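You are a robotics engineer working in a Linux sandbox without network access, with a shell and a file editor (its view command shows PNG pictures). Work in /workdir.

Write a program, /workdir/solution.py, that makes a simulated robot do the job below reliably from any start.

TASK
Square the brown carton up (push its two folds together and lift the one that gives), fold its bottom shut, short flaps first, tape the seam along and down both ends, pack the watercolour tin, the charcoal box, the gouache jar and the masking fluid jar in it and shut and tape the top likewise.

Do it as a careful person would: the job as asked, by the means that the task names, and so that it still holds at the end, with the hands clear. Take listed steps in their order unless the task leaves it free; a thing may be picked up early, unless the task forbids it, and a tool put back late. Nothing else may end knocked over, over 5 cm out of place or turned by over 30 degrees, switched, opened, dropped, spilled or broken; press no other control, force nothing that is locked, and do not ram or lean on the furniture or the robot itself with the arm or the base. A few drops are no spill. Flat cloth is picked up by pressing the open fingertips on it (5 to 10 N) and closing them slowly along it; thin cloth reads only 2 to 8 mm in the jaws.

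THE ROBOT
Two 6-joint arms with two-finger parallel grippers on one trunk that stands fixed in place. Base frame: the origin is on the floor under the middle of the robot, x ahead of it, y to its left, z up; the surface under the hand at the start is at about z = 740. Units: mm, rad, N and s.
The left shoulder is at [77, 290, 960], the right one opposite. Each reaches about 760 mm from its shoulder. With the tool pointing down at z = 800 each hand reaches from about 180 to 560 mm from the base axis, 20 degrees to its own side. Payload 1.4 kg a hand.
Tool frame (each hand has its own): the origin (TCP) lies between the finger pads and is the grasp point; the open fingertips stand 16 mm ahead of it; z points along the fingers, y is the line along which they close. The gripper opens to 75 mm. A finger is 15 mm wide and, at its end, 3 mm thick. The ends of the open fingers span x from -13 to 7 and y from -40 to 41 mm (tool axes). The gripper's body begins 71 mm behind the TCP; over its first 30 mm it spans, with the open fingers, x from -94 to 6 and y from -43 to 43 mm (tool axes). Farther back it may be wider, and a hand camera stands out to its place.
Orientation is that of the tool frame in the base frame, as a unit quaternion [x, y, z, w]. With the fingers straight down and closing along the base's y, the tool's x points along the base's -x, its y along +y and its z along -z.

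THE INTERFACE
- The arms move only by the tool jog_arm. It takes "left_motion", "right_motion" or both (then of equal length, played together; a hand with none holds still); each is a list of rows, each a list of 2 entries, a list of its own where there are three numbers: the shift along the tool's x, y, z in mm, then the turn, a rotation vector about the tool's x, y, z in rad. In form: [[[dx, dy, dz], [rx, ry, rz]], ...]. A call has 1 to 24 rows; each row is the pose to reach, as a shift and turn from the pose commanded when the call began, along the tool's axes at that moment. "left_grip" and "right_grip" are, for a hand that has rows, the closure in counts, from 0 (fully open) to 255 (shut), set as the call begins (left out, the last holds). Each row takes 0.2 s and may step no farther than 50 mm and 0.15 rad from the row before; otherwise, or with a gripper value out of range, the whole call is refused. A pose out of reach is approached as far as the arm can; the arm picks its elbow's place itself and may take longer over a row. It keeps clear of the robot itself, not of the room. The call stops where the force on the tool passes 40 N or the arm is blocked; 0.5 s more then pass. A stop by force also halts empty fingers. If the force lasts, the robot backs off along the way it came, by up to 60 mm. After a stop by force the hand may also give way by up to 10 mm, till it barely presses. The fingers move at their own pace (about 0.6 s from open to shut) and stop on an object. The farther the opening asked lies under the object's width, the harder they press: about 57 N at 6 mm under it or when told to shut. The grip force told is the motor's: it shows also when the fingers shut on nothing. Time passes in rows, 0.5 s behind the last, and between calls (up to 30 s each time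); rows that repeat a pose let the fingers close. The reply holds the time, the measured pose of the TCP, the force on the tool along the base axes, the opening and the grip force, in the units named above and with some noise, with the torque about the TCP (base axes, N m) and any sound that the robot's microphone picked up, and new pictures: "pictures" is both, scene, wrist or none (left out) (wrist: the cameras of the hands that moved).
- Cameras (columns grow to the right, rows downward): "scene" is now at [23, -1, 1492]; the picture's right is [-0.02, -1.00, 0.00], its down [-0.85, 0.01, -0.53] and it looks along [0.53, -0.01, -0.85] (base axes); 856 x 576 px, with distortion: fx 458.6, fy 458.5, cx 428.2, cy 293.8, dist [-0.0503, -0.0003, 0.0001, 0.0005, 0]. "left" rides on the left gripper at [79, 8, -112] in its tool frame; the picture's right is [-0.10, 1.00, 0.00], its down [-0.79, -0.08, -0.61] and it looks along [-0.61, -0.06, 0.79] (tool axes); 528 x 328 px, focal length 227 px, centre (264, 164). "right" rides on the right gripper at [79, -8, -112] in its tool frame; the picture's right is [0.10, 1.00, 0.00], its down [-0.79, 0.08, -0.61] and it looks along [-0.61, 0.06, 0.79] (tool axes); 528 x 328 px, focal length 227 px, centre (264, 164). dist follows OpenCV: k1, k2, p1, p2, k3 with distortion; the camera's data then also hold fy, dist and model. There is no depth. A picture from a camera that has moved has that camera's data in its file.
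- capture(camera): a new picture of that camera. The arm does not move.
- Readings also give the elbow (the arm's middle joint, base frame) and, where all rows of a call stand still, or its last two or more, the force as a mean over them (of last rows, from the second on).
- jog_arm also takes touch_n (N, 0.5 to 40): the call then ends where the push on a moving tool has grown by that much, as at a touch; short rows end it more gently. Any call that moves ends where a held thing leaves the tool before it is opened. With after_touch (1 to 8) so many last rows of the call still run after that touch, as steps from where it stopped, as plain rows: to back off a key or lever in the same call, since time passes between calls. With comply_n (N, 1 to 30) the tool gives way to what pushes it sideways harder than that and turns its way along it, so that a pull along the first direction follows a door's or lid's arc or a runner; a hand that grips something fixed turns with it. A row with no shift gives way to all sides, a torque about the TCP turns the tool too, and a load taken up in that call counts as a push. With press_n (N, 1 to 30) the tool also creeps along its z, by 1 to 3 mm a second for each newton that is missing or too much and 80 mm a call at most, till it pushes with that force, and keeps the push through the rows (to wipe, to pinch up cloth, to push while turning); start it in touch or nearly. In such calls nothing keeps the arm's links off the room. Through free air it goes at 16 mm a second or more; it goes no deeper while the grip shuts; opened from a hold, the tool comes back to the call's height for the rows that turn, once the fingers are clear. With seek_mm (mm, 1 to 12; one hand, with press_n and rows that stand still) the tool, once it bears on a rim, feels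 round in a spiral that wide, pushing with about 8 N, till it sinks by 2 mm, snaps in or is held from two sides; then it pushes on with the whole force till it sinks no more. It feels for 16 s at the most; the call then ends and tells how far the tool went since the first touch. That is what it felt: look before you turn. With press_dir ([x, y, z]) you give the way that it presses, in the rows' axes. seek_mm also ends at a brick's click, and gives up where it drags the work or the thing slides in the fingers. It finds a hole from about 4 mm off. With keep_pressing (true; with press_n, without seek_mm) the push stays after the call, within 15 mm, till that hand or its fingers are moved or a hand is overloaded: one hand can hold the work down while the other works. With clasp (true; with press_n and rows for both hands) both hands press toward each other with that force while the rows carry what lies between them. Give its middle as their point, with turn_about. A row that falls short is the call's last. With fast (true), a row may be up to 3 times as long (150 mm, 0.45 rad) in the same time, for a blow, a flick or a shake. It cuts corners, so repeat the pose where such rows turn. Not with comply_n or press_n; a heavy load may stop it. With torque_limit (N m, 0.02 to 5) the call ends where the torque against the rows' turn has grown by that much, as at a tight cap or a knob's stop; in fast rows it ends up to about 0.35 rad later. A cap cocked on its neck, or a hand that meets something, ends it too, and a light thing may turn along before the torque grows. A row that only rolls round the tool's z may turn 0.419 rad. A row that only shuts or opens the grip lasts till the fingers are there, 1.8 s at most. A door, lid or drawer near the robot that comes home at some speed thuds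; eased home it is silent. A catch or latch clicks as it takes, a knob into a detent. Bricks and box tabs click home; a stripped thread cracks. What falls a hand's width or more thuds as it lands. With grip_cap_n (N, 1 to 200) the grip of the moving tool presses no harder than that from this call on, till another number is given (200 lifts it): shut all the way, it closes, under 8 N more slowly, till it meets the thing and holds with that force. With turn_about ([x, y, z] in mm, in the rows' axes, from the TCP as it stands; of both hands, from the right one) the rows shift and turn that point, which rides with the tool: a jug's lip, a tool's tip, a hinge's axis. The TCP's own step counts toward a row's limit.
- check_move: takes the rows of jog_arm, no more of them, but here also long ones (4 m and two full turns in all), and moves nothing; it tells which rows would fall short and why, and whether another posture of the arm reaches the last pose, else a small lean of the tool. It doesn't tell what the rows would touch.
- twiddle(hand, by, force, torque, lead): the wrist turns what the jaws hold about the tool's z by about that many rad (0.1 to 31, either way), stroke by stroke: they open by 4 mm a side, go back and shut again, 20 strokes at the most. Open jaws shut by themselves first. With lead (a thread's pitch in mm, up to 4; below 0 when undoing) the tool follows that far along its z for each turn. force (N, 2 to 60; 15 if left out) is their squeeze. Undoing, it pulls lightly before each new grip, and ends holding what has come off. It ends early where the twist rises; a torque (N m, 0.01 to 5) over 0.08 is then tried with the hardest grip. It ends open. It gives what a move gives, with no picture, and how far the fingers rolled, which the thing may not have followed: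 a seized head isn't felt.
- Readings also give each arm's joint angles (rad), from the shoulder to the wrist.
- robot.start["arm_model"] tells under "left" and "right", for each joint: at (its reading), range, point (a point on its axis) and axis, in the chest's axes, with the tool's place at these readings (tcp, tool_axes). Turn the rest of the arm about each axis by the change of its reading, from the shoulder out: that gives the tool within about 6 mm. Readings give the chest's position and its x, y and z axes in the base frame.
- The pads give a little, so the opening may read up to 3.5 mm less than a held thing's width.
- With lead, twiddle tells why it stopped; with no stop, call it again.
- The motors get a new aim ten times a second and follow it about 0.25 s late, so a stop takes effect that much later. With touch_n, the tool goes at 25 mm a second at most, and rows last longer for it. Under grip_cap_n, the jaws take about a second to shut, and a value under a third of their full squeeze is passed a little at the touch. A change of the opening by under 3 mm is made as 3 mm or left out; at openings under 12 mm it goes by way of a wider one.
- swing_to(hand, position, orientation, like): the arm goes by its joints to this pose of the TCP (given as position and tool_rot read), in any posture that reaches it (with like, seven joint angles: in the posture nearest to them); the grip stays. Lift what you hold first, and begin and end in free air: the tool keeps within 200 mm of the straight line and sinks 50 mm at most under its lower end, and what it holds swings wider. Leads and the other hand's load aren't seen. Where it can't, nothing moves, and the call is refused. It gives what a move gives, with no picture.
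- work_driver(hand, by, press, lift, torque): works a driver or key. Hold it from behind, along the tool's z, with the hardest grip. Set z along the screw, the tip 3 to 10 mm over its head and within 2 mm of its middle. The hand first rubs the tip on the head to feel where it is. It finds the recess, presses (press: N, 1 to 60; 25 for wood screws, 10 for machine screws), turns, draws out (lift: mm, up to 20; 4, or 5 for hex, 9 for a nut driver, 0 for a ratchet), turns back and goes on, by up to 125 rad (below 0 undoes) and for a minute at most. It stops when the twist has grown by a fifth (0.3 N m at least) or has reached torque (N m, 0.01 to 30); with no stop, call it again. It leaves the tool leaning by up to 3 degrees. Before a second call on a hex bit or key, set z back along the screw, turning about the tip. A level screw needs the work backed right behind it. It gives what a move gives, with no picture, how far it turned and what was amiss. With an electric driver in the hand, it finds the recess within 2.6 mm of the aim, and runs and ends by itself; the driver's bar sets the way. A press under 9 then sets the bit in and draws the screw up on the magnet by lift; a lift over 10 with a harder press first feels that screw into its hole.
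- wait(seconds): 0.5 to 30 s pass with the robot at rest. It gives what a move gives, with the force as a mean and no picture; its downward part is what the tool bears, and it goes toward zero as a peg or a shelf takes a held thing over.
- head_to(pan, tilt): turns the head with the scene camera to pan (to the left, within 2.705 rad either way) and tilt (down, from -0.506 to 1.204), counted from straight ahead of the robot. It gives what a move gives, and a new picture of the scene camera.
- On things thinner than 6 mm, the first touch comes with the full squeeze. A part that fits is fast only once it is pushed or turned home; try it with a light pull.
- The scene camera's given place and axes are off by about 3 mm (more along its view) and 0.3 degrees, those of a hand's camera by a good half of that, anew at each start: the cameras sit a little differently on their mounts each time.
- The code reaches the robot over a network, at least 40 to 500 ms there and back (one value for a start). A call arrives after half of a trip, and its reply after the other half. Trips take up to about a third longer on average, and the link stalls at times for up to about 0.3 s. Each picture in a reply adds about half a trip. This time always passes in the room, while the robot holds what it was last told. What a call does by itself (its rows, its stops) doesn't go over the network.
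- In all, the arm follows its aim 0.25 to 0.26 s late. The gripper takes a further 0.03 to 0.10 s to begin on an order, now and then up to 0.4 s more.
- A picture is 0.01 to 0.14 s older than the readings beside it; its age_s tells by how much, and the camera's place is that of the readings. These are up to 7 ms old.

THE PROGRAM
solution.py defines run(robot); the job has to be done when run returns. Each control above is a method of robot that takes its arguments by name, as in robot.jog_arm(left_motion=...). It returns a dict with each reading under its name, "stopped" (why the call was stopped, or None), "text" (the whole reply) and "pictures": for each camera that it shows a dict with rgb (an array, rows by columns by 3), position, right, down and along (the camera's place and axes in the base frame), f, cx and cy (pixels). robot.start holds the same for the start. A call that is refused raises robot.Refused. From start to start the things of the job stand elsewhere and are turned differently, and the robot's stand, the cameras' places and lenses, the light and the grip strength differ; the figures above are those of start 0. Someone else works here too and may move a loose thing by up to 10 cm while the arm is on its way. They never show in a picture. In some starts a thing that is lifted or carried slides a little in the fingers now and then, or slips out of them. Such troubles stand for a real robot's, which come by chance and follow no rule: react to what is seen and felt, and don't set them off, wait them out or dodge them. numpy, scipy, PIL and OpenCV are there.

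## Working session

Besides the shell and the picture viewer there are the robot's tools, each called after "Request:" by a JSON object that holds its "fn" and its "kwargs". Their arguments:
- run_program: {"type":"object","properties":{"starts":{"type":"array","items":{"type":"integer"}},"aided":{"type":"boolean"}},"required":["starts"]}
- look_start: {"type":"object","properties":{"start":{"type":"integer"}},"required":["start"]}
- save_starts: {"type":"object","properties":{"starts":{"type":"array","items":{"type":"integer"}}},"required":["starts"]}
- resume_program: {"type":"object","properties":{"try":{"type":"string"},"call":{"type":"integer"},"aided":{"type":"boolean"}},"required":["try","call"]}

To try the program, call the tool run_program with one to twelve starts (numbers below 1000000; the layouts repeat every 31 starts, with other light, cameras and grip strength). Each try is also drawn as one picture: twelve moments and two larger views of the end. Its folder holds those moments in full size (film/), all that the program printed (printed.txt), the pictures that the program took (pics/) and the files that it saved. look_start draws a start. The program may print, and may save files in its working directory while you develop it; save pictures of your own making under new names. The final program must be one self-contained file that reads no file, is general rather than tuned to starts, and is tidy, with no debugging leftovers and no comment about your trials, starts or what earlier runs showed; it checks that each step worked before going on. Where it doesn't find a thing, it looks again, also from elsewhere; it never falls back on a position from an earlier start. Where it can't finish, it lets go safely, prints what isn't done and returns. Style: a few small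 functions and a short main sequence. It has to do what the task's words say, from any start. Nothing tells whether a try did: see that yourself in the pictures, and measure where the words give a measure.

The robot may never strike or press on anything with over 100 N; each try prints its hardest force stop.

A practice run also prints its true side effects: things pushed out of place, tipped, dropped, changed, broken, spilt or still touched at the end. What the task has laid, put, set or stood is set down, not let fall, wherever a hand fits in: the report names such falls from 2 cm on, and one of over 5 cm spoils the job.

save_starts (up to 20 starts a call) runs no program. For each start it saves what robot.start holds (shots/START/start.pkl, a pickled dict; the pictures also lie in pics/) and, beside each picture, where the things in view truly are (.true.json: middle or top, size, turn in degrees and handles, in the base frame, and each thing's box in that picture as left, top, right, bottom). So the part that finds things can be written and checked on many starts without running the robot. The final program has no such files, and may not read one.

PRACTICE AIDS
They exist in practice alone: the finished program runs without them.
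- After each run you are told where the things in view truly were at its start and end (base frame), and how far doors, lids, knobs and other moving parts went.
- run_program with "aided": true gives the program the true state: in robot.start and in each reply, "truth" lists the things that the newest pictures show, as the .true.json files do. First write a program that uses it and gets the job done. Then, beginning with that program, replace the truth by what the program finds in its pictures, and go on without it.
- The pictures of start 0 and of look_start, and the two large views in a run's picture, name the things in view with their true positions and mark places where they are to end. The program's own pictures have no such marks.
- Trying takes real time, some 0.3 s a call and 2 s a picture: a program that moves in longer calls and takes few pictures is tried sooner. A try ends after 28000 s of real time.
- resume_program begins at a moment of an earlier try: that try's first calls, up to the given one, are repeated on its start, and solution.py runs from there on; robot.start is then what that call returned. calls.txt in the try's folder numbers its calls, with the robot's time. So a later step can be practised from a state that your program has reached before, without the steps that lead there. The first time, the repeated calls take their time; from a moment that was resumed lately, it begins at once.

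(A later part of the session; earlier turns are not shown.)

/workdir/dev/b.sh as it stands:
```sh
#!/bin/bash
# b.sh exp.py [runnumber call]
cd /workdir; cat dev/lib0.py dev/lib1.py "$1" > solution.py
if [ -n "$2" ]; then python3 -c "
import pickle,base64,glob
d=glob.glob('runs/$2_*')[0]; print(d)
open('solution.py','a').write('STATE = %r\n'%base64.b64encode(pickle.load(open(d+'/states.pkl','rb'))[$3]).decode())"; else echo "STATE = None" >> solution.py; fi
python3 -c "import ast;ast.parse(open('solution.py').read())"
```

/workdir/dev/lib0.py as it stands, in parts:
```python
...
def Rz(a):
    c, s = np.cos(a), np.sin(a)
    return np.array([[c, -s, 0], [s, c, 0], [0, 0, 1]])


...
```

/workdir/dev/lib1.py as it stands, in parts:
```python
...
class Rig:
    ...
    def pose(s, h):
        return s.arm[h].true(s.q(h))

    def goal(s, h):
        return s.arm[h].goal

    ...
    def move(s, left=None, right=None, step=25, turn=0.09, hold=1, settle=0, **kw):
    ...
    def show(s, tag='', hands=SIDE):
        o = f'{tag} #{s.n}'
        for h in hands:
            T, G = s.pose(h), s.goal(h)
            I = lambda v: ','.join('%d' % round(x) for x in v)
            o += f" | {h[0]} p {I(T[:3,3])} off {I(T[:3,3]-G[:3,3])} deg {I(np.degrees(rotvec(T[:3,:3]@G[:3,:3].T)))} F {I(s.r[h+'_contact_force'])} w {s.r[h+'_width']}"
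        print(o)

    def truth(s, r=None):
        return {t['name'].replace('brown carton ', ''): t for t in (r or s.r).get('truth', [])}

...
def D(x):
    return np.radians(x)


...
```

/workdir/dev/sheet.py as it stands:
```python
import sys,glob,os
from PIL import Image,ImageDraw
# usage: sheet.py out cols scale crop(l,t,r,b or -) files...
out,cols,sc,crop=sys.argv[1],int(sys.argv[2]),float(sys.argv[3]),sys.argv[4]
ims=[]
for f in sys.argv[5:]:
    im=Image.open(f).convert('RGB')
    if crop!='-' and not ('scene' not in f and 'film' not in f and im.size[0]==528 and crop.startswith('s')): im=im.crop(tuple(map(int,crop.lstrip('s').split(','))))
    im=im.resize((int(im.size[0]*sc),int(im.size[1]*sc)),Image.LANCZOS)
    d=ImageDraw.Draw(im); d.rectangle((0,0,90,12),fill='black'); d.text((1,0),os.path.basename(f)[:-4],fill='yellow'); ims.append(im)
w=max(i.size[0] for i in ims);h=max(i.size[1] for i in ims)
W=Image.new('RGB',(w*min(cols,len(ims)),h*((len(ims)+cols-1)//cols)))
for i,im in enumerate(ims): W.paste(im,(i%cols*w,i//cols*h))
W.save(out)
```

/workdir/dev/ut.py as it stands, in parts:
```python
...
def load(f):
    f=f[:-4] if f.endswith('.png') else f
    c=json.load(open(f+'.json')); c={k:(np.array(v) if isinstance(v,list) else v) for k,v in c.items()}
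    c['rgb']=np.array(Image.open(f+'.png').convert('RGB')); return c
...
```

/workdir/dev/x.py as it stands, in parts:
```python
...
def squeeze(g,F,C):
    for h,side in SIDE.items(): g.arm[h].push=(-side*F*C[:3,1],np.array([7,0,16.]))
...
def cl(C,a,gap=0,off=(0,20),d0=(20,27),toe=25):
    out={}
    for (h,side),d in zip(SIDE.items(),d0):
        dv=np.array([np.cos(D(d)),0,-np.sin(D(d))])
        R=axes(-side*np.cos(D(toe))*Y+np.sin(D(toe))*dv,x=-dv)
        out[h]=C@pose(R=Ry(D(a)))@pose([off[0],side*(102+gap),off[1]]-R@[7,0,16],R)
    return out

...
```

```bash
cd /workdir; ls runs/01[6-9]*/pics | head -80; ls runs/016_start1 runs/016_start1/film; cat dev/e9.py dev/e11.py
```

```text
runs/016_start1/pics:
088_scene.json
088_scene.png
089_scene.json
089_scene.png
090_scene.json
090_scene.png
091_scene.json
091_scene.png
092_scene.json
092_scene.png
093_scene.json
093_scene.png
094_scene.json
094_scene.png
097_scene.json
097_scene.png

runs/017_start1/pics:
000_left.json
000_left.png
000_right.json
000_right.png
000_scene.json
000_scene.png
001_scene.json
001_scene.png

runs/018_start1/pics:
000_left.json
000_left.png
000_right.json
000_right.png
000_scene.json
000_scene.png
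001_scene.json
001_scene.png
005_right.json
005_right.png
008_right.json
008_right.png
008_scene.json
008_scene.png
009_scene.json
009_scene.png
010_scene.json
010_scene.png
015_scene.json
015_scene.png
024_right.json
024_right.png
024_scene.json
024_scene.png
025_scene.json
025_scene.png
026_scene.json
026_scene.png

runs/019_start1/pics:
028_scene.json
028_scene.png
029_scene.json
029_scene.png
runs/016_start1:
calls.txt
film
film.png
log.pkl
pics
printed.txt
solution.py
states.pkl

runs/016_start1/film:
00_99s.png
01_106s.png
02_108s.png
03_110s.png
04_111s.png
05_113s.png
06_115s.png
07_116s.png
08_118s.png
09_139s.png
10_139s.png
11_140s.png

def main(g):
    H=g.mem['H']; Y=np.array([0,1.,0])
    def P(y,z,th=-25): return gunpose(np.array([400,y,z]),Y,th)@H
    def st(tag):
        G=g.pose('right')@inv(H); r=at(G,ROL); print(tag,g.n,'roller',r,'axis',G[:3,2]*57,'F',g.r['right_contact_force'],'M',g.r['right_moment'],[(k,g.r[k]) for k in g.r if 'sound' in k or 'hear' in k or 'micro' in k], g.things['inside']['top'],g.things['inside']['yaw'])
    def push(F,T=0): g.arm['right'].push=(-F*UP+T*Y,at(inv(H),ROL))
    for th,y0,y1 in ((28,-230,-160),(-25,-160,-230),(-60,-280,-220)):
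        g.move(right=P(y0,800,th),step=40,turn=.14); g.move(right=P(y0,768,th),step=10); 
        push(8); g.move(right=P(y0,762,th),step=6,hold=3);  st(th)
        push(8,2*np.sign(y1-y0)); g.move(right=P(y1,762,th),step=8,hold=2);  st(th); g.call('capture',camera='left')
        push(0); g.move(right=P(y1,800,th),step=10,hold=1);  st(th); g.call('capture',camera='left')
    T=P(-60,900,0); 
    g.move(left=up(g.goal('left'),60))
    g.move(right=gunpose(np.array([470,-90,850.]),np.array([.5,.866,0]),0)@H,step=40,turn=.14); g.call('capture',camera='left')

def main(g):
    C=pose([411,-23,813],Rz(D(-7)))@pose([0,-3,0])
    def st(a): g.show(a); T=g.truth(); T and print('    ',T['left wall']['centre'],T['left wall']['now'],T['right wall']['centre'],T.get('brown carton',{}).get('tilt'))
    for a in (10,15,18,21,25,35,50,70,90):
        K=pose([a*.3,-a*.4,121*np.sin(D(a))+72*np.cos(D(a))-72+6])@C
        g.move(**cl(K,a),pictures='both' if a in (15,25) else 'scene',step=15,turn=.04); st(a)
        if abs(g.r['left_contact_force'][1])<4: g.call('capture',camera='left'); g.call('capture',camera='right'); break
```

```bash
cd /workdir; rm -f dev/*.png; python3 dev/sheet.py dev/a.png 1 2 250,20,750,480 runs/016_start1/pics/097_scene.png; ls runs/004_start13/pics runs/005_start13/pics
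```

```text
runs/004_start13/pics:
000_left.json
000_left.png
000_right.json
000_right.png
000_scene.json
000_scene.png
003_scene.json
003_scene.png
004_scene.json
004_scene.png
005_scene.json
005_scene.png
006_scene.json
006_scene.png
007_scene.json
007_scene.png

runs/005_start13/pics:
000_left.json
000_left.png
000_right.json
000_right.png
000_scene.json
000_scene.png
003_right.json
003_right.png
007_right.json
007_right.png
008_right.json
008_right.png
009_right.json
009_right.png
013_right.json
013_right.png
014_right.json
014_right.png
016_right.json
016_right.png
017_right.json
017_right.png
020_right.json
020_right.png
```

View /workdir/dev/a.png

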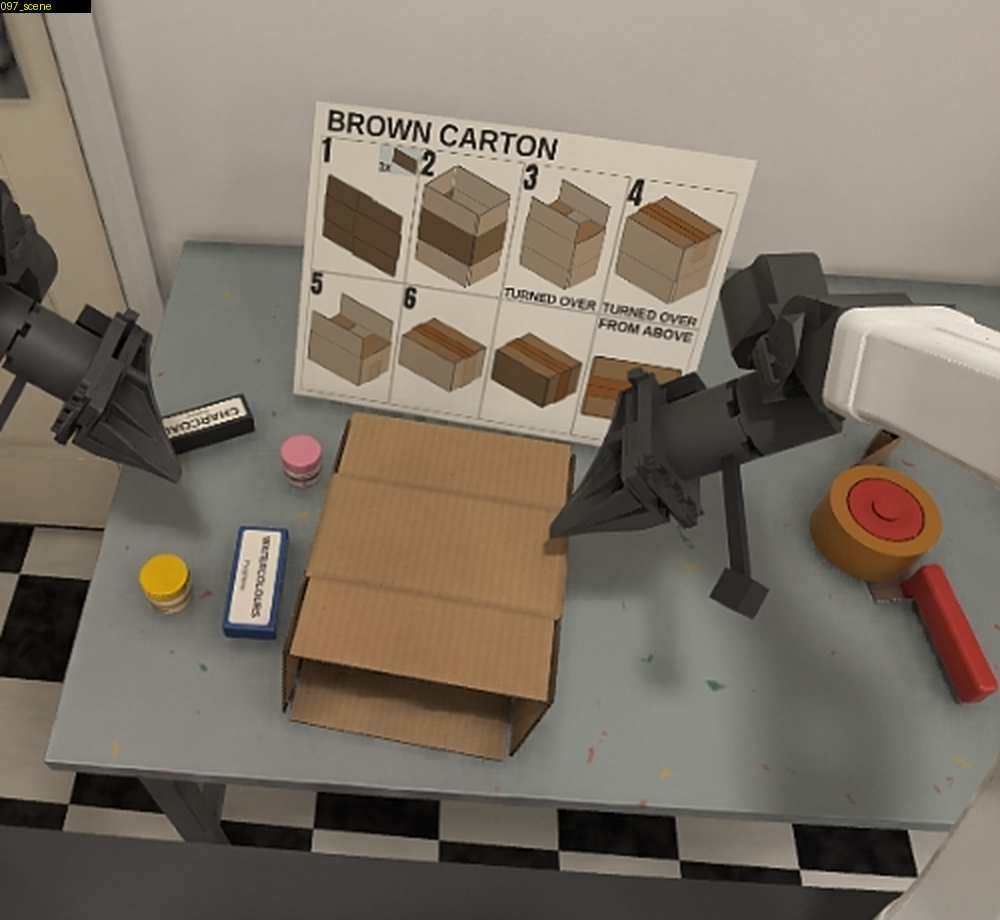

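```bash
cd /workdir/dev; cat e10.py; tail -5 ../runs/025_start1/calls.txt; grep -n "" ../runs/025_start1/printed.txt | head -30; grep -n "" ../runs/029_start1/printed.txt | head -30; cat dry.py
```

```text
def cl(C,a,gap=0,off=(0,20),d0=(20,27),toe=25):
    out={}
    for (h,side),d in zip(SIDE.items(),d0):
        dv=np.array([np.cos(D(d)),0,-np.sin(D(d))])
        R=axes(-side*np.cos(D(toe))*Y+np.sin(D(toe))*dv,x=-dv)
        out[h]=C@pose(R=Ry(D(a)))@pose([off[0],side*(102+gap),off[1]]-R@[7,0,16],R)
    return out
def main(g):
    t=g.things['brown carton']; C=pose([*t['centre'][:2],813],Rz(D(t['yaw']+90))); C=C@pose([0,-3,0])
    g.travel(**{h:up(T,80) for h,T in cl(C,0,40).items()},left_grip=120,right_grip=120)
    g.move(**cl(C,0,25),settle=1); g.show('near')
    g.move(**cl(C,0,0),step=10); squeeze(g,12,C); g.move(**cl(C,0,0),hold=2,pictures='scene'); g.show('clasp'); parts(g)
    C1=pose([440,-80,905],Rz(D(-12))); 
    g.move(**cl(up(C,50),0,0),step=15,pictures='scene'); g.show('lift'); parts(g)
    for s in (.33,.67,1):
        K=blend(up(C,50),C1,min(1,1.5*s)); squeeze(g,12,K)
        g.move(**cl(K,90*s),pictures='scene',step=15,turn=.06); g.show('turned'); parts(g)
    C2=up(C1,-46)
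    g.move(**cl(C2,90,0),step=10,pictures='scene'); g.show('down'); parts(g)
    for F in (8,4,0):
        squeeze(g,F,C2); g.move(**cl(C2,90,0),hold=0)
    g.move(**cl(C2,90,30),step=15,pictures='scene'); g.show('off'); parts(g)
    g.travel(**{h:up(T,80) for h,T in cl(C2,60,90).items()},pictures='both'); parts(g)
83 142.1 s jog_arm
84 143.1 s jog_arm
85 144.1 s jog_arm
86 145.7 s jog_arm
87 148.5 s jog_arm
1:near #75 | l p 425,118,832 off -2,0,-1 deg 0,0,0 F 1,0,0 w 40.0 | r p 390,-170,832 off -3,-1,-1 deg 0,1,0 F 0,-1,-2 w 40.0
2:clasp #77 | l p 420,91,831 off -5,-2,-2 deg 0,1,0 F 2,12,2 w 40.0 | r p 393,-144,833 off -2,1,0 deg 0,1,0 F -2,-12,2 w 40.0
3:     b_f:0 btf:0 bw:90(414,-26,885) f_f:0 l_f:0 ltf:1 lw:89(425,75,814) r_f:0 rtf:0 rw:89(404,-127,814) front [[414.0, -26.0, 742.0], -96.0, 0]
4:lift #78 | l p 423,91,879 off -2,-2,-4 deg 0,1,0 F 3,10,-3 w 40.0 | r p 391,-143,882 off -4,2,-2 deg 0,1,0 F -1,-11,-2 w 40.0
5:     b_f:0 btf:0 bw:89(415,-26,933) f_f:0 l_f:0 ltf:1 lw:90(427,74,862) r_f:0 rtf:0 rw:90(401,-128,862) front [[414.0, -27.0, 790.0], -97.0, 0]
6:turned #79 | l p 441,42,902 off -14,-22,0 deg 0,0,-3 F 0,3,1 w 40.0 | r p 409,-157,915 off -6,15,13 deg 2,-3,4 F 0,-1,0 w 40.0
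7:     b_f:0 btf:0 bw:70(401,-65,912) f_f:0 l_f:0 ltf:1 lw:109(427,25,868) r_f:0 rtf:0 rw:109(374,-164,813) front [[399.0, -73.0, 769.0], -106.0, 16]
8:turned #80 | l p 461,6,918 off -21,-28,3 deg -1,0,-4 F -2,0,1 w 40.0 | r p 427,-182,920 off -6,19,4 deg 2,0,3 F -2,0,0 w 40.0
9:     b_f:0 btf:0 bw:94(386,-88,885) f_f:0 l_f:0 ltf:1 lw:85(404,18,814) r_f:0 rtf:0 rw:85(371,-183,813) front [[388.0, -77.0, 742.0], -99.0, 0]
10:turned #81 | l p 465,4,909 off -20,-29,3 deg -1,0,-4 F -4,0,0 w 40.0 | r p 434,-182,913 off -1,19,7 deg 2,-1,2 F -2,1,3 w 40.0
11:     b_f:0 btf:0 bw:94(386,-87,885) f_f:0 l_f:0 ltf:1 lw:85(403,19,814) r_f:0 rtf:0 rw:85(370,-182,813) front [[388.0, -76.0, 742.0], -99.0, 0]
12:down #82 | l p 475,1,897 off -9,-31,38 deg -8,-1,-2 F 0,1,8 w 40.0 | r p 446,-187,904 off 11,14,44 deg 9,-5,-2 F -3,-2,12 w 39.2
13:     b_f:0 btf:8 bw:95(398,-92,889) f_f:0 l_f:0 ltf:2 lw:84(408,16,818) r_f:0 rtf:0 rw:84(377,-185,818) front [[387.0, -77.0, 747.0], -99.0, 5]
14:off #86 | l p 493,63,861 off 2,1,2 deg 0,0,0 F 1,1,0 w 40.0 | r p 434,-234,862 off 6,-4,3 deg 1,-1,-1 F 0,0,1 w 40.0
15:     b_f:0 btf:2 bw:125(367,-154,860) f_f:0 l_f:0 ltf:-1 lw:54(364,-1,838) r_f:0 rtf:0 rw:54(368,-198,787) front [[365.0, -46.0, 766.0], -89.0, 14]
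16:     b_f:0 btf:1 bw:121(366,-115,864) ftf:0 l_f:0 ltf:0 lw:58(373,24,804) r_f:0 rtf:0 rw:58(363,-179,802) front [[369.0, -41.0, 742.0], -93.0, 0]
1:10 #78 | l p 431,87,856 off 0,-2,-3 deg 0,0,0 F 2,11,-2 w 40.0 | r p 402,-147,858 off 0,2,-1 deg 0,0,-1 F -2,-9,-2 w 40.0
2:     [432.0, 71.0, 836.0] 89.9 [409.0, -131.0, 836.0] 10
3:15 #79 | l p 434,84,865 off 0,-2,-3 deg 0,0,0 F 1,11,-1 w 40.0 | r p 405,-149,864 off -1,2,-4 deg -1,0,-1 F -2,-9,-2 w 40.0
4:     [434.0, 69.0, 845.0] 90.6 [409.0, -133.0, 842.0] 15
5:18 #80 | l p 436,83,868 off 0,-2,-4 deg 0,0,0 F 1,9,-2 w 40.0 | r p 408,-151,870 off 0,2,-2 deg 0,0,-1 F -1,-9,-1 w 40.0
6:     [434.0, 68.0, 847.0] 90.3 [408.0, -134.0, 847.0] 18
7:21 #81 | l p 437,82,873 off -1,-1,-3 deg 0,0,0 F 0,10,-3 w 40.0 | r p 410,-152,875 off 1,2,-1 deg 0,0,0 F -2,-10,-1 w 40.0
8:     [434.0, 67.0, 853.0] 91.1 [408.0, -135.0, 850.0] 20
9:25 #82 | l p 439,80,879 off -1,-1,-3 deg 0,0,0 F 1,11,-2 w 40.0 | r p 413,-153,881 off 1,2,0 deg 0,0,0 F 0,-8,-1 w 40.0
10:     [425.0, 65.0, 814.0] 92.3 [399.0, -137.0, 814.0] 0
11:35 #83 | l p 445,72,887 off -2,-5,-5 deg 1,0,-1 F 1,8,-1 w 40.0 | r p 417,-157,894 off 0,3,2 deg 0,-1,1 F -1,-8,-2 w 40.0
12:     [424.0, 52.0, 826.0] 102.7 [392.0, -149.0, 813.0] 4
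13:50 #84 | l p 455,66,900 off 0,-5,1 deg 0,-1,-1 F 1,9,0 w 40.3 | r p 422,-160,896 off -4,7,-3 deg 0,0,1 F -3,-8,0 w 40.0
14:     [426.0, 39.0, 842.0] 113.3 [384.0, -159.0, 824.0] 9
15:70 #85 | l p 450,42,893 off -14,-20,0 deg 0,0,-3 F -2,2,0 w 40.0 | r p 432,-161,897 off -4,14,5 deg 2,0,2 F -1,1,2 w 40.0
16:     [420.0, 29.0, 892.0] 121.8 [393.0, -156.0, 813.0] 24
# kinematic dry run of solution.py: dry.py START
import sys,pickle,json; sys.path.insert(0,'/workdir/dev')
from lib0 import *
class R:
    def __init__(s,n):
        s.start=pickle.load(open(f'/workdir/shots/{n}/start.pkl','rb')); T={}
        for c in ['scene','left','right']:
            for t in json.load(open(f'/workdir/shots/{n}/pics/000_{c}.true.json'))['things']: T[t['name']]=t
        T.setdefault('red tape gun',dict(name='red tape gun',centre=[504,-489,769],yaw=9)); s.start['truth']=list(T.values())
    def __getattr__(s,k): return lambda **kw: s.start
import io,contextlib,os
os.chdir('/tmp'); G={}; exec(open('/workdir/solution.py').read(),G)
with contextlib.redirect_stdout(io.StringIO() if len(sys.argv)<3 else sys.stdout): r=R(int(sys.argv[1])); G.get('STATE') and r.start.update(truth=[]); G['run'](r)
print('dry ok')
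```

```bash
cd /workdir/dev; cat > e12.py <<'E'

def main(g):
    C=pose([411,-23,813],Rz(D(-7)))@pose([0,-3,0])
    def st(a): g.show(a); T=g.truth(); T and print('    ',T['left wall']['centre'],T['left wall']['now'],T['right wall']['centre'],T.get('brown carton',{}).get('tilt'))
    for z,x,a in ((30,0,0),(60,0,0),(90,0,0),(60,30,0),(60,0,0),(60,0,-10),(60,0,-20),(60,0,0),(70,0,10),(70,0,20),(70,0,30),(70,0,45)):
        K=pose([x,0,z])@C
        g.move(**cl(K,a),pictures='scene',step=15,turn=.04); st((z,x,a))
        if g.truth()['left wall']['centre'][2]<820: break
E
cat g0.py e12.py > x.py; ./b.sh dev/x.py 025 77; python3 dry.py 1 v | grep -E "ERR|ok|Err"
```

```text
runs/025_start1Traceback (most recent call last):
  File "/workdir/dev/dry.py", line 13, in <module>
    with contextlib.redirect_stdout(io.StringIO() if len(sys.argv)<3 else sys.stdout): r=R(int(sys.argv[1])); G.get('STATE') and r.start.update(truth=[]); G['run'](r)
                                                                                                                                                           ~~~~~~~~^^^
  File "<string>", line 321, in run
  File "<string>", line 372, in main
KeyError: 'left wall'
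```

Request:
{"fn": "resume_program", "kwargs": {"try": "025_start1", "call": 77, "aided": true}}

```text
start 1: the program ran to its end; ended at 138 s after 6 calls; force stops 0; side effects: kit carton right is still touched; kit carton left is still touched; picture: runs/030_start1/film.png
truly, at the start (base frame, mm): brown carton middle [402.0, -53.0, 742.0], turned -97.0 degrees; watercolour tin middle [436.0, 133.0, 751.0], turned 90.0 degrees; brown carton inside top [358.0, -48.0, 813.0], turned -97.0 degrees; charcoal box middle [624.0, 222.0, 753.0], turned 26.0 degrees; gouache jar middle [421.0, 218.0, 761.0], turned 131.0 degrees; masking fluid jar middle [577.0, 105.0, 761.0], turned -72.0 degrees; brown carton back bottom flap middle [300.0, -182.0, 751.0], turned to 0.0 degrees (shut 90.0, open 0.0); brown carton front bottom flap middle [317.0, -43.0, 742.0], turned to 0.0 degrees (shut 90.0, open 0.0); brown carton left bottom flap middle [324.0, -14.0, 748.0], turned to 0.0 degrees (shut 90.0, open 0.0); brown carton back wall middle [386.0, -192.0, 751.0], turned to 178.0 degrees (shut 90.0, open 0.0); brown carton left wall middle [406.0, -23.0, 748.0], turned to 2.0 degrees (shut 90.0, open 0.0); brown carton left top flap middle [488.0, -33.0, 748.0], turned to 0.0 degrees (shut 90.0, open 0.0); brown carton back top flap middle [472.0, -202.0, 751.0], turned to 0.0 degrees (shut 90.0, open 0.0); brown carton front top flap middle [488.0, -63.0, 742.0], turned to 0.0 degrees (shut 90.0, open 0.0)
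truly, at the end (base frame, mm): brown carton middle [425.0, -29.0, 800.0], turned -98.0 degrees; watercolour tin middle [437.0, 135.0, 751.0], turned 90.0 degrees; charcoal box middle [624.0, 222.0, 753.0], turned 26.0 degrees; gouache jar middle [421.0, 218.0, 761.0], turned 131.0 degrees; masking fluid jar middle [577.0, 105.0, 761.0], turned -72.0 degrees; brown carton left wall middle [429.0, 74.0, 873.0], turned to 91.4 degrees (shut 90.0, open 0.0); brown carton right wall middle [400.0, -127.0, 870.0], turned to 91.4 degrees (shut 90.0, open 0.0); brown carton left bottom flap middle [349.0, 86.0, 860.0], turned to 0.0 degrees (shut 90.0, open 0.0); brown carton right bottom flap middle [319.0, -115.0, 857.0], turned to -0.0 degrees (shut 90.0, open 0.0); brown carton left top flap middle [510.0, 62.0, 886.0], turned to 1.1 degrees (shut 90.0, open 0.0); brown carton right top flap middle [480.0, -139.0, 883.0], turned to -0.0 degrees (shut 90.0, open 0.0); brown carton back wall middle [403.0, -24.0, 942.0], turned to 88.6 degrees (shut 90.0, open 0.0); brown carton back bottom flap middle [319.0, -11.0, 929.0], turned to 0.0 degrees (shut 90.0, open 0.0); brown carton back top flap middle [488.0, -37.0, 956.0], turned to -0.2 degrees (shut 90.0, open 0.0); brown carton front bottom flap middle [341.0, -16.0, 787.0], turned to 0.1 degrees (shut 90.0, open 0.0); carton leaflet middle [750.0, -93.0, 873.0], turned -99.0 degrees
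truly, parts that move: brown carton back bottom flap turns from 90 (shut) to 0 (open) degrees: 0 at the start, 0 to 0 on the way, 0 at the end; brown carton front bottom flap turns from 90 (shut) to 0 (open) degrees: 0 at the start, 0 to 0.1 on the way, 0.1 at the end; brown carton left bottom flap turns from 90 (shut) to 0 (open) degrees: 0 at the start, 0 to 0 on the way, 0 at the end; brown carton back wall turns from 90 (shut) to 0 (open) degrees: 178 at the start, 88.6 to 178 on the way, 88.6 at the end; brown carton left wall turns from 90 (shut) to 0 (open) degrees: 2 at the start, 2 to 91.4 on the way, 91.4 at the end; brown carton left top flap turns from 90 (shut) to 0 (open) degrees: 0 at the start, 0 to 1.1 on the way, 1.1 at the end; brown carton back top flap turns from 90 (shut) to 0 (open) degrees: 0 at the start, -0.2 to 0 on the way, -0.2 at the end; brown carton front top flap turns from 90 (shut) to 0 (open) degrees: 0 at the start, 0 to 0 on the way, 0 at the end
(30, 0, 0) #78 | l p 422,91,861 off -2,-2,-2 deg 0,1,0 F 3,10,-3 w 40.0 | r p 392,-144,863 off -4,1,0 deg 0,1,0 F -1,-10,-2 w 40.0
     [427.0, 74.0, 843.0] 90.1 [402.0, -128.0, 843.0] 0
(60, 0, 0) #79 | l p 424,90,891 off -1,-3,-2 deg 0,1,0 F 2,11,-2 w 40.0 | r p 392,-144,892 off -3,1,-1 deg 0,1,0 F -1,-10,-2 w 40.0
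     [429.0, 74.0, 874.0] 90.9 [402.0, -128.0, 872.0] 1
(90, 0, 0) #80 | l p 425,90,921 off 0,-3,-2 deg 0,1,1 F 3,10,-2 w 40.0 | r p 393,-144,921 off -3,1,-2 deg 0,1,0 F -2,-10,-3 w 40.0
     [429.0, 74.0, 903.0] 91.0 [402.0, -128.0, 900.0] 1
(60, 30, 0) #81 | l p 455,89,889 off 0,-3,-4 deg 1,1,1 F -1,11,1 w 40.0 | r p 423,-144,890 off -2,1,-3 deg 0,1,0 F -4,-12,1 w 40.0
     [459.0, 73.0, 872.0] 90.5 [432.0, -129.0, 871.0] 1
(60, 0, 0) #82 | l p 424,92,888 off -1,-1,-5 deg 0,2,1 F 3,12,-3 w 40.0 | r p 392,-142,890 off -4,2,-3 deg 0,2,0 F -1,-12,-2 w 40.0
     [428.0, 75.0, 870.0] 90.4 [401.0, -127.0, 870.0] 1
(60, 0, -10) #83 | l p 422,91,888 off 0,-2,-5 deg 0,2,1 F 3,11,0 w 40.0 | r p 387,-142,888 off -6,2,-5 deg 0,2,0 F -2,-11,1 w 40.0
     [429.0, 74.0, 872.0] 91.4 [399.0, -127.0, 869.0] 9
ERR left out of reach [418.7  93.4 892. ] [ 0.1  0.8  2.4 -1.6  0.4  1.6]
```

```bash
cd /workdir/dev; sed -i 's/for z,x,a in .*:$/for z,x,a in ((70,0,10),(70,0,20),(70,0,25),(70,0,30),(70,5,45),(70,10,60),(70,10,75),(70,10,90)):/' e12.py; sed -i 's/K=pose(\[x,0,z\])@C/K=pose([x,-a*.3,z])@C/' e12.py
cat g0.py e12.py > x.py; ./b.sh dev/x.py 030 82
```

```text
runs/030_start1
```

Request:
{"fn": "resume_program", "kwargs": {"try": "030_start1", "call": 82, "aided": true}}

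```text
start 1: the program ran to its end; ended at 152 s after 7 calls; force stops 0; side effects: kit carton left top is still touched; kit carton back top is still touched; picture: runs/031_start1/film.png
truly, at the start (base frame, mm): brown carton middle [402.0, -53.0, 742.0], turned -97.0 degrees; watercolour tin middle [436.0, 133.0, 751.0], turned 90.0 degrees; brown carton inside top [358.0, -48.0, 813.0], turned -97.0 degrees; charcoal box middle [624.0, 222.0, 753.0], turned 26.0 degrees; gouache jar middle [421.0, 218.0, 761.0], turned 131.0 degrees; masking fluid jar middle [577.0, 105.0, 761.0], turned -72.0 degrees; brown carton back bottom flap middle [300.0, -182.0, 751.0], turned to 0.0 degrees (shut 90.0, open 0.0); brown carton front bottom flap middle [317.0, -43.0, 742.0], turned to 0.0 degrees (shut 90.0, open 0.0); brown carton left bottom flap middle [324.0, -14.0, 748.0], turned to 0.0 degrees (shut 90.0, open 0.0); brown carton back wall middle [386.0, -192.0, 751.0], turned to 178.0 degrees (shut 90.0, open 0.0); brown carton left wall middle [406.0, -23.0, 748.0], turned to 2.0 degrees (shut 90.0, open 0.0); brown carton left top flap middle [488.0, -33.0, 748.0], turned to 0.0 degrees (shut 90.0, open 0.0); brown carton back top flap middle [472.0, -202.0, 751.0], turned to 0.0 degrees (shut 90.0, open 0.0); brown carton front top flap middle [488.0, -63.0, 742.0], turned to 0.0 degrees (shut 90.0, open 0.0)
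truly, at the end (base frame, mm): brown carton middle [390.0, -54.0, 744.0], turned -97.0 degrees; watercolour tin middle [437.0, 135.0, 751.0], turned 90.0 degrees; charcoal box middle [624.0, 222.0, 753.0], turned 26.0 degrees; gouache jar middle [421.0, 218.0, 761.0], turned 131.0 degrees; masking fluid jar middle [577.0, 105.0, 761.0], turned -72.0 degrees; brown carton left wall middle [405.0, 43.0, 816.0], turned to 87.5 degrees (shut 90.0, open 0.0); brown carton left top flap middle [487.0, 32.0, 812.0], turned to 1.0 degrees (shut 90.0, open 0.0); brown carton back wall middle [395.0, -61.0, 887.0], turned to 92.5 degrees (shut 90.0, open 0.0); brown carton right wall middle [379.0, -159.0, 815.0], turned to 87.5 degrees (shut 90.0, open 0.0); brown carton back top flap middle [480.0, -72.0, 883.0], turned to 0.7 degrees (shut 90.0, open 0.0); brown carton right top flap middle [461.0, -169.0, 812.0], turned to -0.0 degrees (shut 90.0, open 0.0); brown carton left bottom flap middle [323.0, 54.0, 819.0], turned to -0.0 degrees (shut 90.0, open 0.0); brown carton right bottom flap middle [298.0, -149.0, 818.0], turned to -0.0 degrees (shut 90.0, open 0.0); brown carton back bottom flap middle [309.0, -50.0, 890.0], turned to 0.0 degrees (shut 90.0, open 0.0); brown carton front top flap middle [476.0, -65.0, 742.0], turned to 2.2 degrees (shut 90.0, open 0.0); brown carton front bottom flap middle [304.0, -44.0, 747.0], turned to 0.0 degrees (shut 90.0, open 0.0)
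truly, parts that move: brown carton back bottom flap turns from 90 (shut) to 0 (open) degrees: 0 at the start, 0 to 0 on the way, 0 at the end; brown carton front bottom flap turns from 90 (shut) to 0 (open) degrees: 0 at the start, 0 to 0.1 on the way, 0 at the end; brown carton left bottom flap turns from 90 (shut) to 0 (open) degrees: 0 at the start, 0 to 0 on the way, -0 at the end; brown carton back wall turns from 90 (shut) to 0 (open) degrees: 178 at the start, 61.1 to 178 on the way, 92.5 at the end; brown carton left wall turns from 90 (shut) to 0 (open) degrees: 2 at the start, 2 to 118.9 on the way, 87.5 at the end; brown carton left top flap turns from 90 (shut) to 0 (open) degrees: 0 at the start, 0 to 1.1 on the way, 1 at the end; brown carton back top flap turns from 90 (shut) to 0 (open) degrees: 0 at the start, -0.2 to 0.7 on the way, 0.7 at the end; brown carton front top flap turns from 90 (shut) to 0 (open) degrees: 0 at the start, 0 to 2.2 on the way, 2.2 at the end
(70, 0, 10) #83 | l p 428,88,900 off 0,-2,-3 deg 0,0,0 F 1,10,-3 w 40.0 | r p 399,-146,900 off 0,2,-3 deg 0,0,0 F -2,-9,-2 w 40.0
     [430.0, 72.0, 880.0] 90.4 [405.0, -130.0, 879.0] 10
(70, 0, 20) #84 | l p 425,71,903 off -6,-14,1 deg 0,0,-2 F 1,3,-2 w 40.0 | r p 397,-143,903 off -5,9,1 deg 1,0,2 F -2,-3,-2 w 40.0
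     [427.0, 50.0, 882.0] 118.0 [378.0, -134.0, 813.0] 20
(70, 0, 25) #85 | l p 425,67,903 off -8,-18,2 deg 0,0,-3 F 2,2,-2 w 40.0 | r p 398,-142,908 off -6,11,6 deg 1,0,3 F -1,-3,0 w 40.0
     [428.0, 46.0, 888.0] 118.9 [377.0, -136.0, 813.0] 22
(70, 0, 30) #86 | l p 423,64,901 off -12,-18,1 deg 0,0,-3 F -2,2,0 w 40.0 | r p 400,-141,914 off -6,14,13 deg 3,-2,4 F -1,-2,0 w 40.0
     [412.0, 47.0, 864.0] 106.7 [375.0, -146.0, 814.0] 15
(70, 5, 45) #87 | l p 432,60,897 off -12,-17,0 deg 0,0,-3 F -1,3,0 w 40.0 | r p 407,-144,909 off -7,16,12 deg 3,-1,4 F -2,-2,2 w 40.0
     [408.0, 46.0, 866.0] 106.6 [375.0, -148.0, 814.0] 15
(70, 10, 60) #88 | l p 441,54,893 off -12,-18,0 deg 0,0,-3 F -3,2,2 w 40.0 | r p 417,-148,904 off -7,16,11 deg 3,0,3 F -2,-1,2 w 40.0
     [409.0, 42.0, 863.0] 105.0 [377.0, -153.0, 814.0] 14
(70, 10, 75) #89 | l p 443,49,893 off -11,-19,4 deg -1,0,-3 F -1,2,0 w 40.0 | r p 426,-155,906 off 1,14,17 deg 4,-2,2 F -2,0,4 w 40.0
     [405.0, 43.0, 816.0] 87.5 [380.0, -159.0, 815.0] 2
```

```bash
cd /workdir; for r in 024 025 026 027 028 029 030 031; do echo == $r; tail -n +74 runs/${r}_start1/calls.txt | tr '\n' ';'; echo; grep -o "^[^|]*|" runs/${r}_start1/printed.txt | tr '\n' ' '; echo; done; cat runs/026_start1/printed.txt | cut -c1-170 | head -14;  cat runs/027_start1/printed.txt | cut -c1-170 | head -14; cat runs/028_start1/printed.txt | cut -c1-170 | head -14
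```

```text
== 024
74 122.7 s jog_arm;75 124.7 s jog_arm;76 126.0 s jog_arm;77 127.6 s jog_arm;78 129.0 s jog_arm;79 130.8 s jog_arm;80 135.7 s jog_arm;81 137.7 s jog_arm;82 138.9 s jog_arm;83 140.3 s jog_arm;84 143.1 s jog_arm;
near #76 | clasp #78 | lift #79 | turned #80 | down #81 | off #83 | 
== 025
74 123.0 s jog_arm;75 124.3 s jog_arm;76 126.0 s jog_arm;77 127.4 s jog_arm;78 129.4 s jog_arm;79 132.4 s jog_arm;80 135.4 s jog_arm;81 138.6 s jog_arm;82 140.8 s jog_arm;83 142.1 s jog_arm;84 143.1 s jog_arm;85 144.1 s jog_arm;86 145.7 s jog_arm;87 148.5 s jog_arm;
near #75 | clasp #77 | lift #78 | turned #79 | turned #80 | turned #81 | down #82 | off #86 | 
== 026
74 123.0 s jog_arm;75 124.3 s jog_arm;76 126.0 s jog_arm;77 127.4 s jog_arm;78 129.4 s jog_arm;79 133.4 s wait;80 133.7 s capture;81 135.5 s jog_arm;82 137.3 s jog_arm;83 139.1 s jog_arm;84 141.0 s jog_arm;85 143.0 s jog_arm;86 145.4 s jog_arm;87 147.8 s jog_arm;
0 #81 | 6 #82 | 12 #83 | 20 #84 | 30 #85 | 45 #86 | 60 #87 | 
== 027
74 123.0 s jog_arm;75 124.3 s jog_arm;76 126.0 s jog_arm;77 127.4 s jog_arm;78 129.4 s jog_arm;79 133.4 s wait;80 133.7 s capture;81 135.5 s jog_arm;82 137.3 s jog_arm;83 139.1 s jog_arm;84 140.8 s jog_arm;85 142.4 s jog_arm;86 144.2 s jog_arm;87 145.8 s jog_arm;88 147.6 s jog_arm;89 149.2 s jog_arm;90 150.8 s jog_arm;91 152.4 s jog_arm;92 154.0 s jog_arm;93 156.0 s jog_arm;94 158.5 s jog_arm;
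(30, 0, 0) #84 | (30, -30, 0) #85 | (30, -30, 20) #86 | (30, 0, 20) #87 | (0, 0, 0) #88 | 14 #89 | 16 #90 | 18 #91 | 20 #92 | 24 #93 | 30 #94 | 
== 028
74 123.0 s jog_arm;75 124.3 s jog_arm;76 126.0 s jog_arm;77 127.4 s jog_arm;78 129.4 s jog_arm;79 133.4 s wait;80 133.7 s capture;81 135.5 s jog_arm;82 137.3 s jog_arm;83 139.1 s jog_arm;84 141.0 s jog_arm;85 142.8 s jog_arm;
K #84 | 17 #85 | 
== 029
74 123.0 s jog_arm;75 124.3 s jog_arm;76 126.0 s jog_arm;77 127.4 s jog_arm;78 129.6 s jog_arm;79 131.4 s jog_arm;80 133.6 s jog_arm;81 135.2 s jog_arm;82 137.0 s jog_arm;83 139.5 s jog_arm;84 142.4 s jog_arm;85 145.4 s jog_arm;86 145.9 s capture;87 146.4 s capture;
10 #78 | 15 #79 | 18 #80 | 21 #81 | 25 #82 | 35 #83 | 50 #84 | 70 #85 | 
== 030
74 123.0 s jog_arm;75 124.3 s jog_arm;76 126.0 s jog_arm;77 127.4 s jog_arm;78 129.0 s jog_arm;79 130.6 s jog_arm;80 132.2 s jog_arm;81 134.0 s jog_arm;82 135.6 s jog_arm;83 137.9 s jog_arm;
(30, 0, 0) #78 | (60, 0, 0) #79 | (90, 0, 0) #80 | (60, 30, 0) #81 | (60, 0, 0) #82 | (60, 0, -10) #83 | 
== 031
74 123.0 s jog_arm;75 124.3 s jog_arm;76 126.0 s jog_arm;77 127.4 s jog_arm;78 129.0 s jog_arm;79 130.6 s jog_arm;80 132.2 s jog_arm;81 134.0 s jog_arm;82 135.6 s jog_arm;83 137.8 s jog_arm;84 140.0 s jog_arm;85 142.0 s jog_arm;86 143.8 s jog_arm;87 146.4 s jog_arm;88 149.1 s jog_arm;89 151.7 s jog_arm;
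(70, 0, 10) #83 | (70, 0, 20) #84 | (70, 0, 25) #85 | (70, 0, 30) #86 | (70, 5, 45) #87 | (70, 10, 60) #88 | (70, 10, 75) #89 | 
     b_f:0 btf:0 bw:89(415,-26,933) f_f:0 l_f:0 ltf:1 lw:90(428,74,861) r_f:0 rtf:0 rw:90(401,-128,861) front [[414.0, -27.0, 789.0], -98.0, 0]
0 #81 | l p 424,91,914 off -1,-2,-4 deg 0,1,1 F 2,10,-2 w 40.0 | r p 392,-143,917 off -3,2,-1 deg 0,1,0 F 0,-11,-1 w 40.0
     b_f:0 btf:0 bw:89(415,-26,969) f_f:0 l_f:0 ltf:1 lw:90(428,74,897) r_f:0 rtf:0 rw:90(401,-128,897) front [[414.0, -27.0, 825.0], -98.0, 0]
6 #82 | l p 428,91,914 off 1,-2,-4 deg 0,0,1 F 1,10,-3 w 40.0 | r p 396,-143,915 off -2,2,-3 deg 0,0,0 F -1,-10,-1 w 40.0
     b_f:0 btf:0 bw:89(424,-27,966) f_f:0 l_f:0 ltf:1 lw:91(430,74,895) r_f:0 rtf:0 rw:91(403,-128,894) front [[409.0, -27.0, 823.0], -98.0, 6]
12 #83 | l p 430,90,914 off 1,-2,-4 deg 1,0,1 F 0,10,-2 w 40.0 | r p 398,-143,916 off -2,2,-2 deg 0,0,0 F -2,-10,-2 w 40.0
     b_f:0 btf:0 bw:89(431,-28,964) f_f:0 l_f:0 ltf:1 lw:90(430,74,895) r_f:0 rtf:0 rw:90(402,-127,893) front [[402.0, -25.0, 824.0], -98.0, 12]
20 #84 | l p 416,69,915 off -15,-22,-2 deg 0,0,-4 F 0,-1,-2 w 40.0 | r p 394,-131,921 off -9,15,4 deg 1,-1,3 F 0,0,-2 w 40.0
     b_f:0 btf:0 bw:92(394,-46,885) f_f:0 l_f:0 ltf:1 lw:87(418,56,814) r_f:0 rtf:0 rw:87(371,-142,814) front [[395.0, -41.0, 742.0], -103.0, 0]
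30 #85 | l p 419,68,916 off -16,-23,1 deg -1,0,-4 F -2,0,1 w 40.0 | r p 399,-131,920 off -7,15,4 deg 1,-1,3 F 0,1,-1 w 40.0
     b_f:0 btf:0 bw:94(393,-52,885) f_f:0 l_f:0 ltf:1 lw:85(418,53,814) r_f:0 rtf:0 rw:85(370,-145,813) front [[395.0, -41.0, 742.0], -103.0, 0]
45 #86 | l p 424,68,915 off -15,-23,2 deg -1,0,-4 F -3,0,1 w 40.0 | r p 403,-131,916 off -7,15,4 deg 1,-1,3 F -2,0,0 w 40.0
     b_f:0 btf:0 bw:94(393,-52,885) f_f:0 l_f:0 ltf:1 lw:85(418,53,814) r_f:0 rtf:0 rw:85(370,-145,813) front [[395.0, -40.0, 742.0], -103.0, 0]
60 #87 | l p 427,67,911 off -16,-23,2 deg -1,1,-4 F -3,0,0 w 40.0 | r p 407,-130,911 off -6,16,3 deg 1,-1,2 F -1,1,1 w 40.0
(30, 0, 0) #84 | l p 459,89,915 off 1,-3,-3 deg 1,0,1 F -1,10,0 w 40.0 | r p 431,-144,916 off 1,1,-2 deg 0,1,0 F -3,-11,1 w 40.0
     [460.0, 74.0, 896.0] 90.4 12
(30, -30, 0) #85 | l p 453,59,914 off -6,-3,-4 deg 0,1,-1 F -1,11,0 w 40.0 | r p 434,-175,913 off 4,0,-5 deg -1,0,-2 F -2,-10,-2 w 40.0
     [453.0, 45.0, 895.0] 88.8 12
(30, -30, 20) #86 | l p 455,59,935 off -4,-3,-3 deg 0,0,-1 F 1,10,-3 w 40.0 | r p 433,-175,933 off 3,0,-5 deg -1,0,-1 F -1,-10,-2 w 40.0
     [456.0, 44.0, 916.0] 89.8 12
(30, 0, 20) #87 | l p 464,89,929 off 5,-3,-8 deg 1,1,2 F 2,10,-2 w 40.0 | r p 424,-141,936 off -6,4,-1 deg 1,1,2 F -2,-11,0 w 40.0
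     [465.0, 73.0, 910.0] 91.5 13
(0, 0, 0) #88 | l p 432,92,910 off 3,-1,-8 deg 1,1,2 F 4,12,-2 w 40.0 | r p 394,-141,916 off -6,4,-2 deg 1,1,1 F -1,-11,1 w 40.0
     [432.0, 75.0, 891.0] 91.2 13
14 #89 | l p 436,90,913 off 6,-2,-5 deg 1,0,2 F 2,11,-1 w 40.0 | r p 396,-141,917 off -4,4,-1 deg 1,0,1 F -3,-10,-1 w 40.0
     [435.0, 75.0, 892.0] 91.9 14
16 #90 | l p 434,91,911 off 4,-1,-7 deg 1,1,2 F 2,11,-3 w 40.0 | r p 396,-141,917 off -5,4,-1 deg 1,0,1 F -2,-10,-2 w 40.0
     [434.0, 75.0, 891.0] 91.7 16
K #84 | l p 457,71,942 off -2,-1,-1 deg 0,0,0 F -2,7,-1 w 40.0 | r p 432,-165,940 off 2,0,-3 deg -1,0,-1 F 0,-5,-2 w 40.0
     [457.0, 55.0, 923.0] 90.4 [436.0, -147.0, 918.0] 12
17 #85 | l p 450,57,940 off -10,-15,-2 deg 0,0,-2 F 0,0,-2 w 40.0 | r p 428,-157,943 off -4,8,0 deg 0,0,1 F -1,0,-2 w 40.0
     [464.0, 54.0, 814.0] 82.9 [381.0, -132.0, 813.0] None
```

```bash
cd /workdir; python3 -c "
import pickle
L=pickle.load(open('runs/031_start1/log.pkl','rb'))
for e in L[:2]:
    print(e[2]['text'][:1500]); print('---')
"; sed -n 14,30p runs/027_start1/printed.txt | cut -c1-170
```

```text
clock: 137.8
left_position: [419.9, 91.7, 904.3]
left_tool_rot: [-0.274, 0.723, -0.631, -0.063]
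left_contact_force: [0.7, 10.5, -2.9]
left_moment: [0.08, -0.09, -0.01]
left_width: 40.0
left_grip_force: 0.1
left_joint angles: [0.103, 0.614, 0.0, 2.276, -0.815, 0.414, 1.564]
left_elbow: [231.1, 282.0, 1175.9]
right_position: [389.3, -147.6, 905.5]
right_tool_rot: [0.384, 0.688, 0.615, -0.022]
right_contact_force: [-1.6, -9.3, -1.9]
right_moment: [-0.13, -0.02, -0.02]
right_width: 40.0
right_grip_force: 0.1
right_joint angles: [-0.045, 0.45, 0.0, 2.573, -0.909, 0.489, 1.627]
right_elbow: [195.0, -306.0, 1198.2]
left joints allow a turn about the tool's z of: [3.665, -0.349]
right joints allow a turn about the tool's z of: [0.349, -3.84]
chest position: [-0.0, -0.1, 960.0]
chest axes: [[1.0, 0.0, 0.0], [0.0, 1.0, 0.0], [0.0, 0.0, 1.0]]
head pan, tilt: [0.077, 1.009]
---
clock: 140.0
left_position: [417.0, 75.5, 908.4]
left_tool_rot: [-0.314, 0.724, -0.599, -0.133]
left_contact_force: [0.9, 3.3, -2.1]
left_moment: [-0.06, -0.05, 0.09]
left_width: 40.0
left_grip_force: 0.2
left_joint angles: [0.147, 0.586, 0.0, 2.208, -0.567, 0.417, 1.583]
left_elbow: [224.1, 276.1, 1179.8]
right_position: [386.9, -144.1, 908.0]
right_tool_rot: [0.421, 0.679, 0.594, -0.097]
right_contact_force: [-1.6, -3.4, -2.0]
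right_moment: [-0.08, -0.04, -0.01]
right_width: 40.0
right_grip_force: 0.1
right_joint angles: [-0.04, 0.421, 0.0, 2.515, -0.672, 0.447, 1.644]
right_elbow: [188.0, -305.0, 1200.8]
left joints allow a turn about the tool's z of: [3.665, -0.349]
right joints allow a turn about the tool's z of: [0.349, -3.84]
chest position: [-0.0, -0.1, 960.0]
chest axes: [[1.0, 0.0, 0.0], [0.0, 1.0, 0.0], [0.0, 0.0, 1.0]]
head pan, tilt: [0.077, 1.009]
---
     [434.0, 75.0, 891.0] 91.7 16
18 #91 | l p 435,90,911 off 4,-1,-6 deg 1,1,2 F 1,10,-3 w 40.0 | r p 397,-141,918 off -5,4,1 deg 1,0,1 F -1,-9,-1 w 40.0
     [434.0, 75.0, 891.0] 91.6 18
20 #92 | l p 420,72,916 off -11,-19,-1 deg 0,0,-3 F 0,2,0 w 40.0 | r p 396,-133,921 off -7,12,3 deg 1,0,3 F -2,-3,-2 w 40.0
     [413.0, 93.0, 813.0] 69.7 12
24 #93 | l p 418,72,918 off -15,-20,1 deg 0,0,-4 F -1,0,-2 w 40.0 | r p 397,-132,920 off -7,14,3 deg 1,-1,3 F 0,0,-1 w 40.0
     [410.0, 88.0, 811.0] 73.3 0
30 #94 | l p 420,70,917 off -15,-21,1 deg -1,0,-4 F -1,0,0 w 40.0 | r p 401,-132,921 off -5,14,6 deg 1,-1,3 F -1,0,-1 w 40.0
     [410.0, 88.0, 811.0] 73.3 0
```

```bash
cd /workdir/dev; cat > e12.py <<'E'

def main(g):
    def st(a): g.show(a); T=g.truth(); 'left wall' in T and print('    ',T['left wall']['centre'],T['left wall']['now'],T.get('right wall',{}).get('centre'),T.get('brown carton',{}).get('tilt'))
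    C=pose([412,-36,813],Rz(D(-7)))
    for F in (8,4,0):
        squeeze(g,F,C); g.move(left=g.goal('left'),right=g.goal('right'),hold=0)
    g.move(left=pose([0,25,0])@g.goal('left'),right=pose([0,-25,0])@g.goal('right'))
    g.move(**cl(C,0,25),settle=1,pictures='scene'); st('near')
    g.move(**cl(C,0,0),step=10); squeeze(g,12,C); g.move(**cl(C,0,0),hold=2,pictures='scene'); st('clasp')
    for z,x,a in ((50,0,0),(70,0,15),(70,0,25),(70,5,45),(70,10,60),(70,10,75),(70,10,90)):
        K=pose([x,-a*.3,z])@C
        g.move(**cl(K,a),pictures='scene',step=15,turn=.04); st((z,x,a))
        if abs(g.r['left_contact_force'][1])<5: break
E
cat g0.py e12.py > x.py; ./b.sh dev/x.py 029 82;  python3 dry.py 1 v | grep -E "ERR|ok|Err"
```

```text
runs/029_start1
dry ok
```

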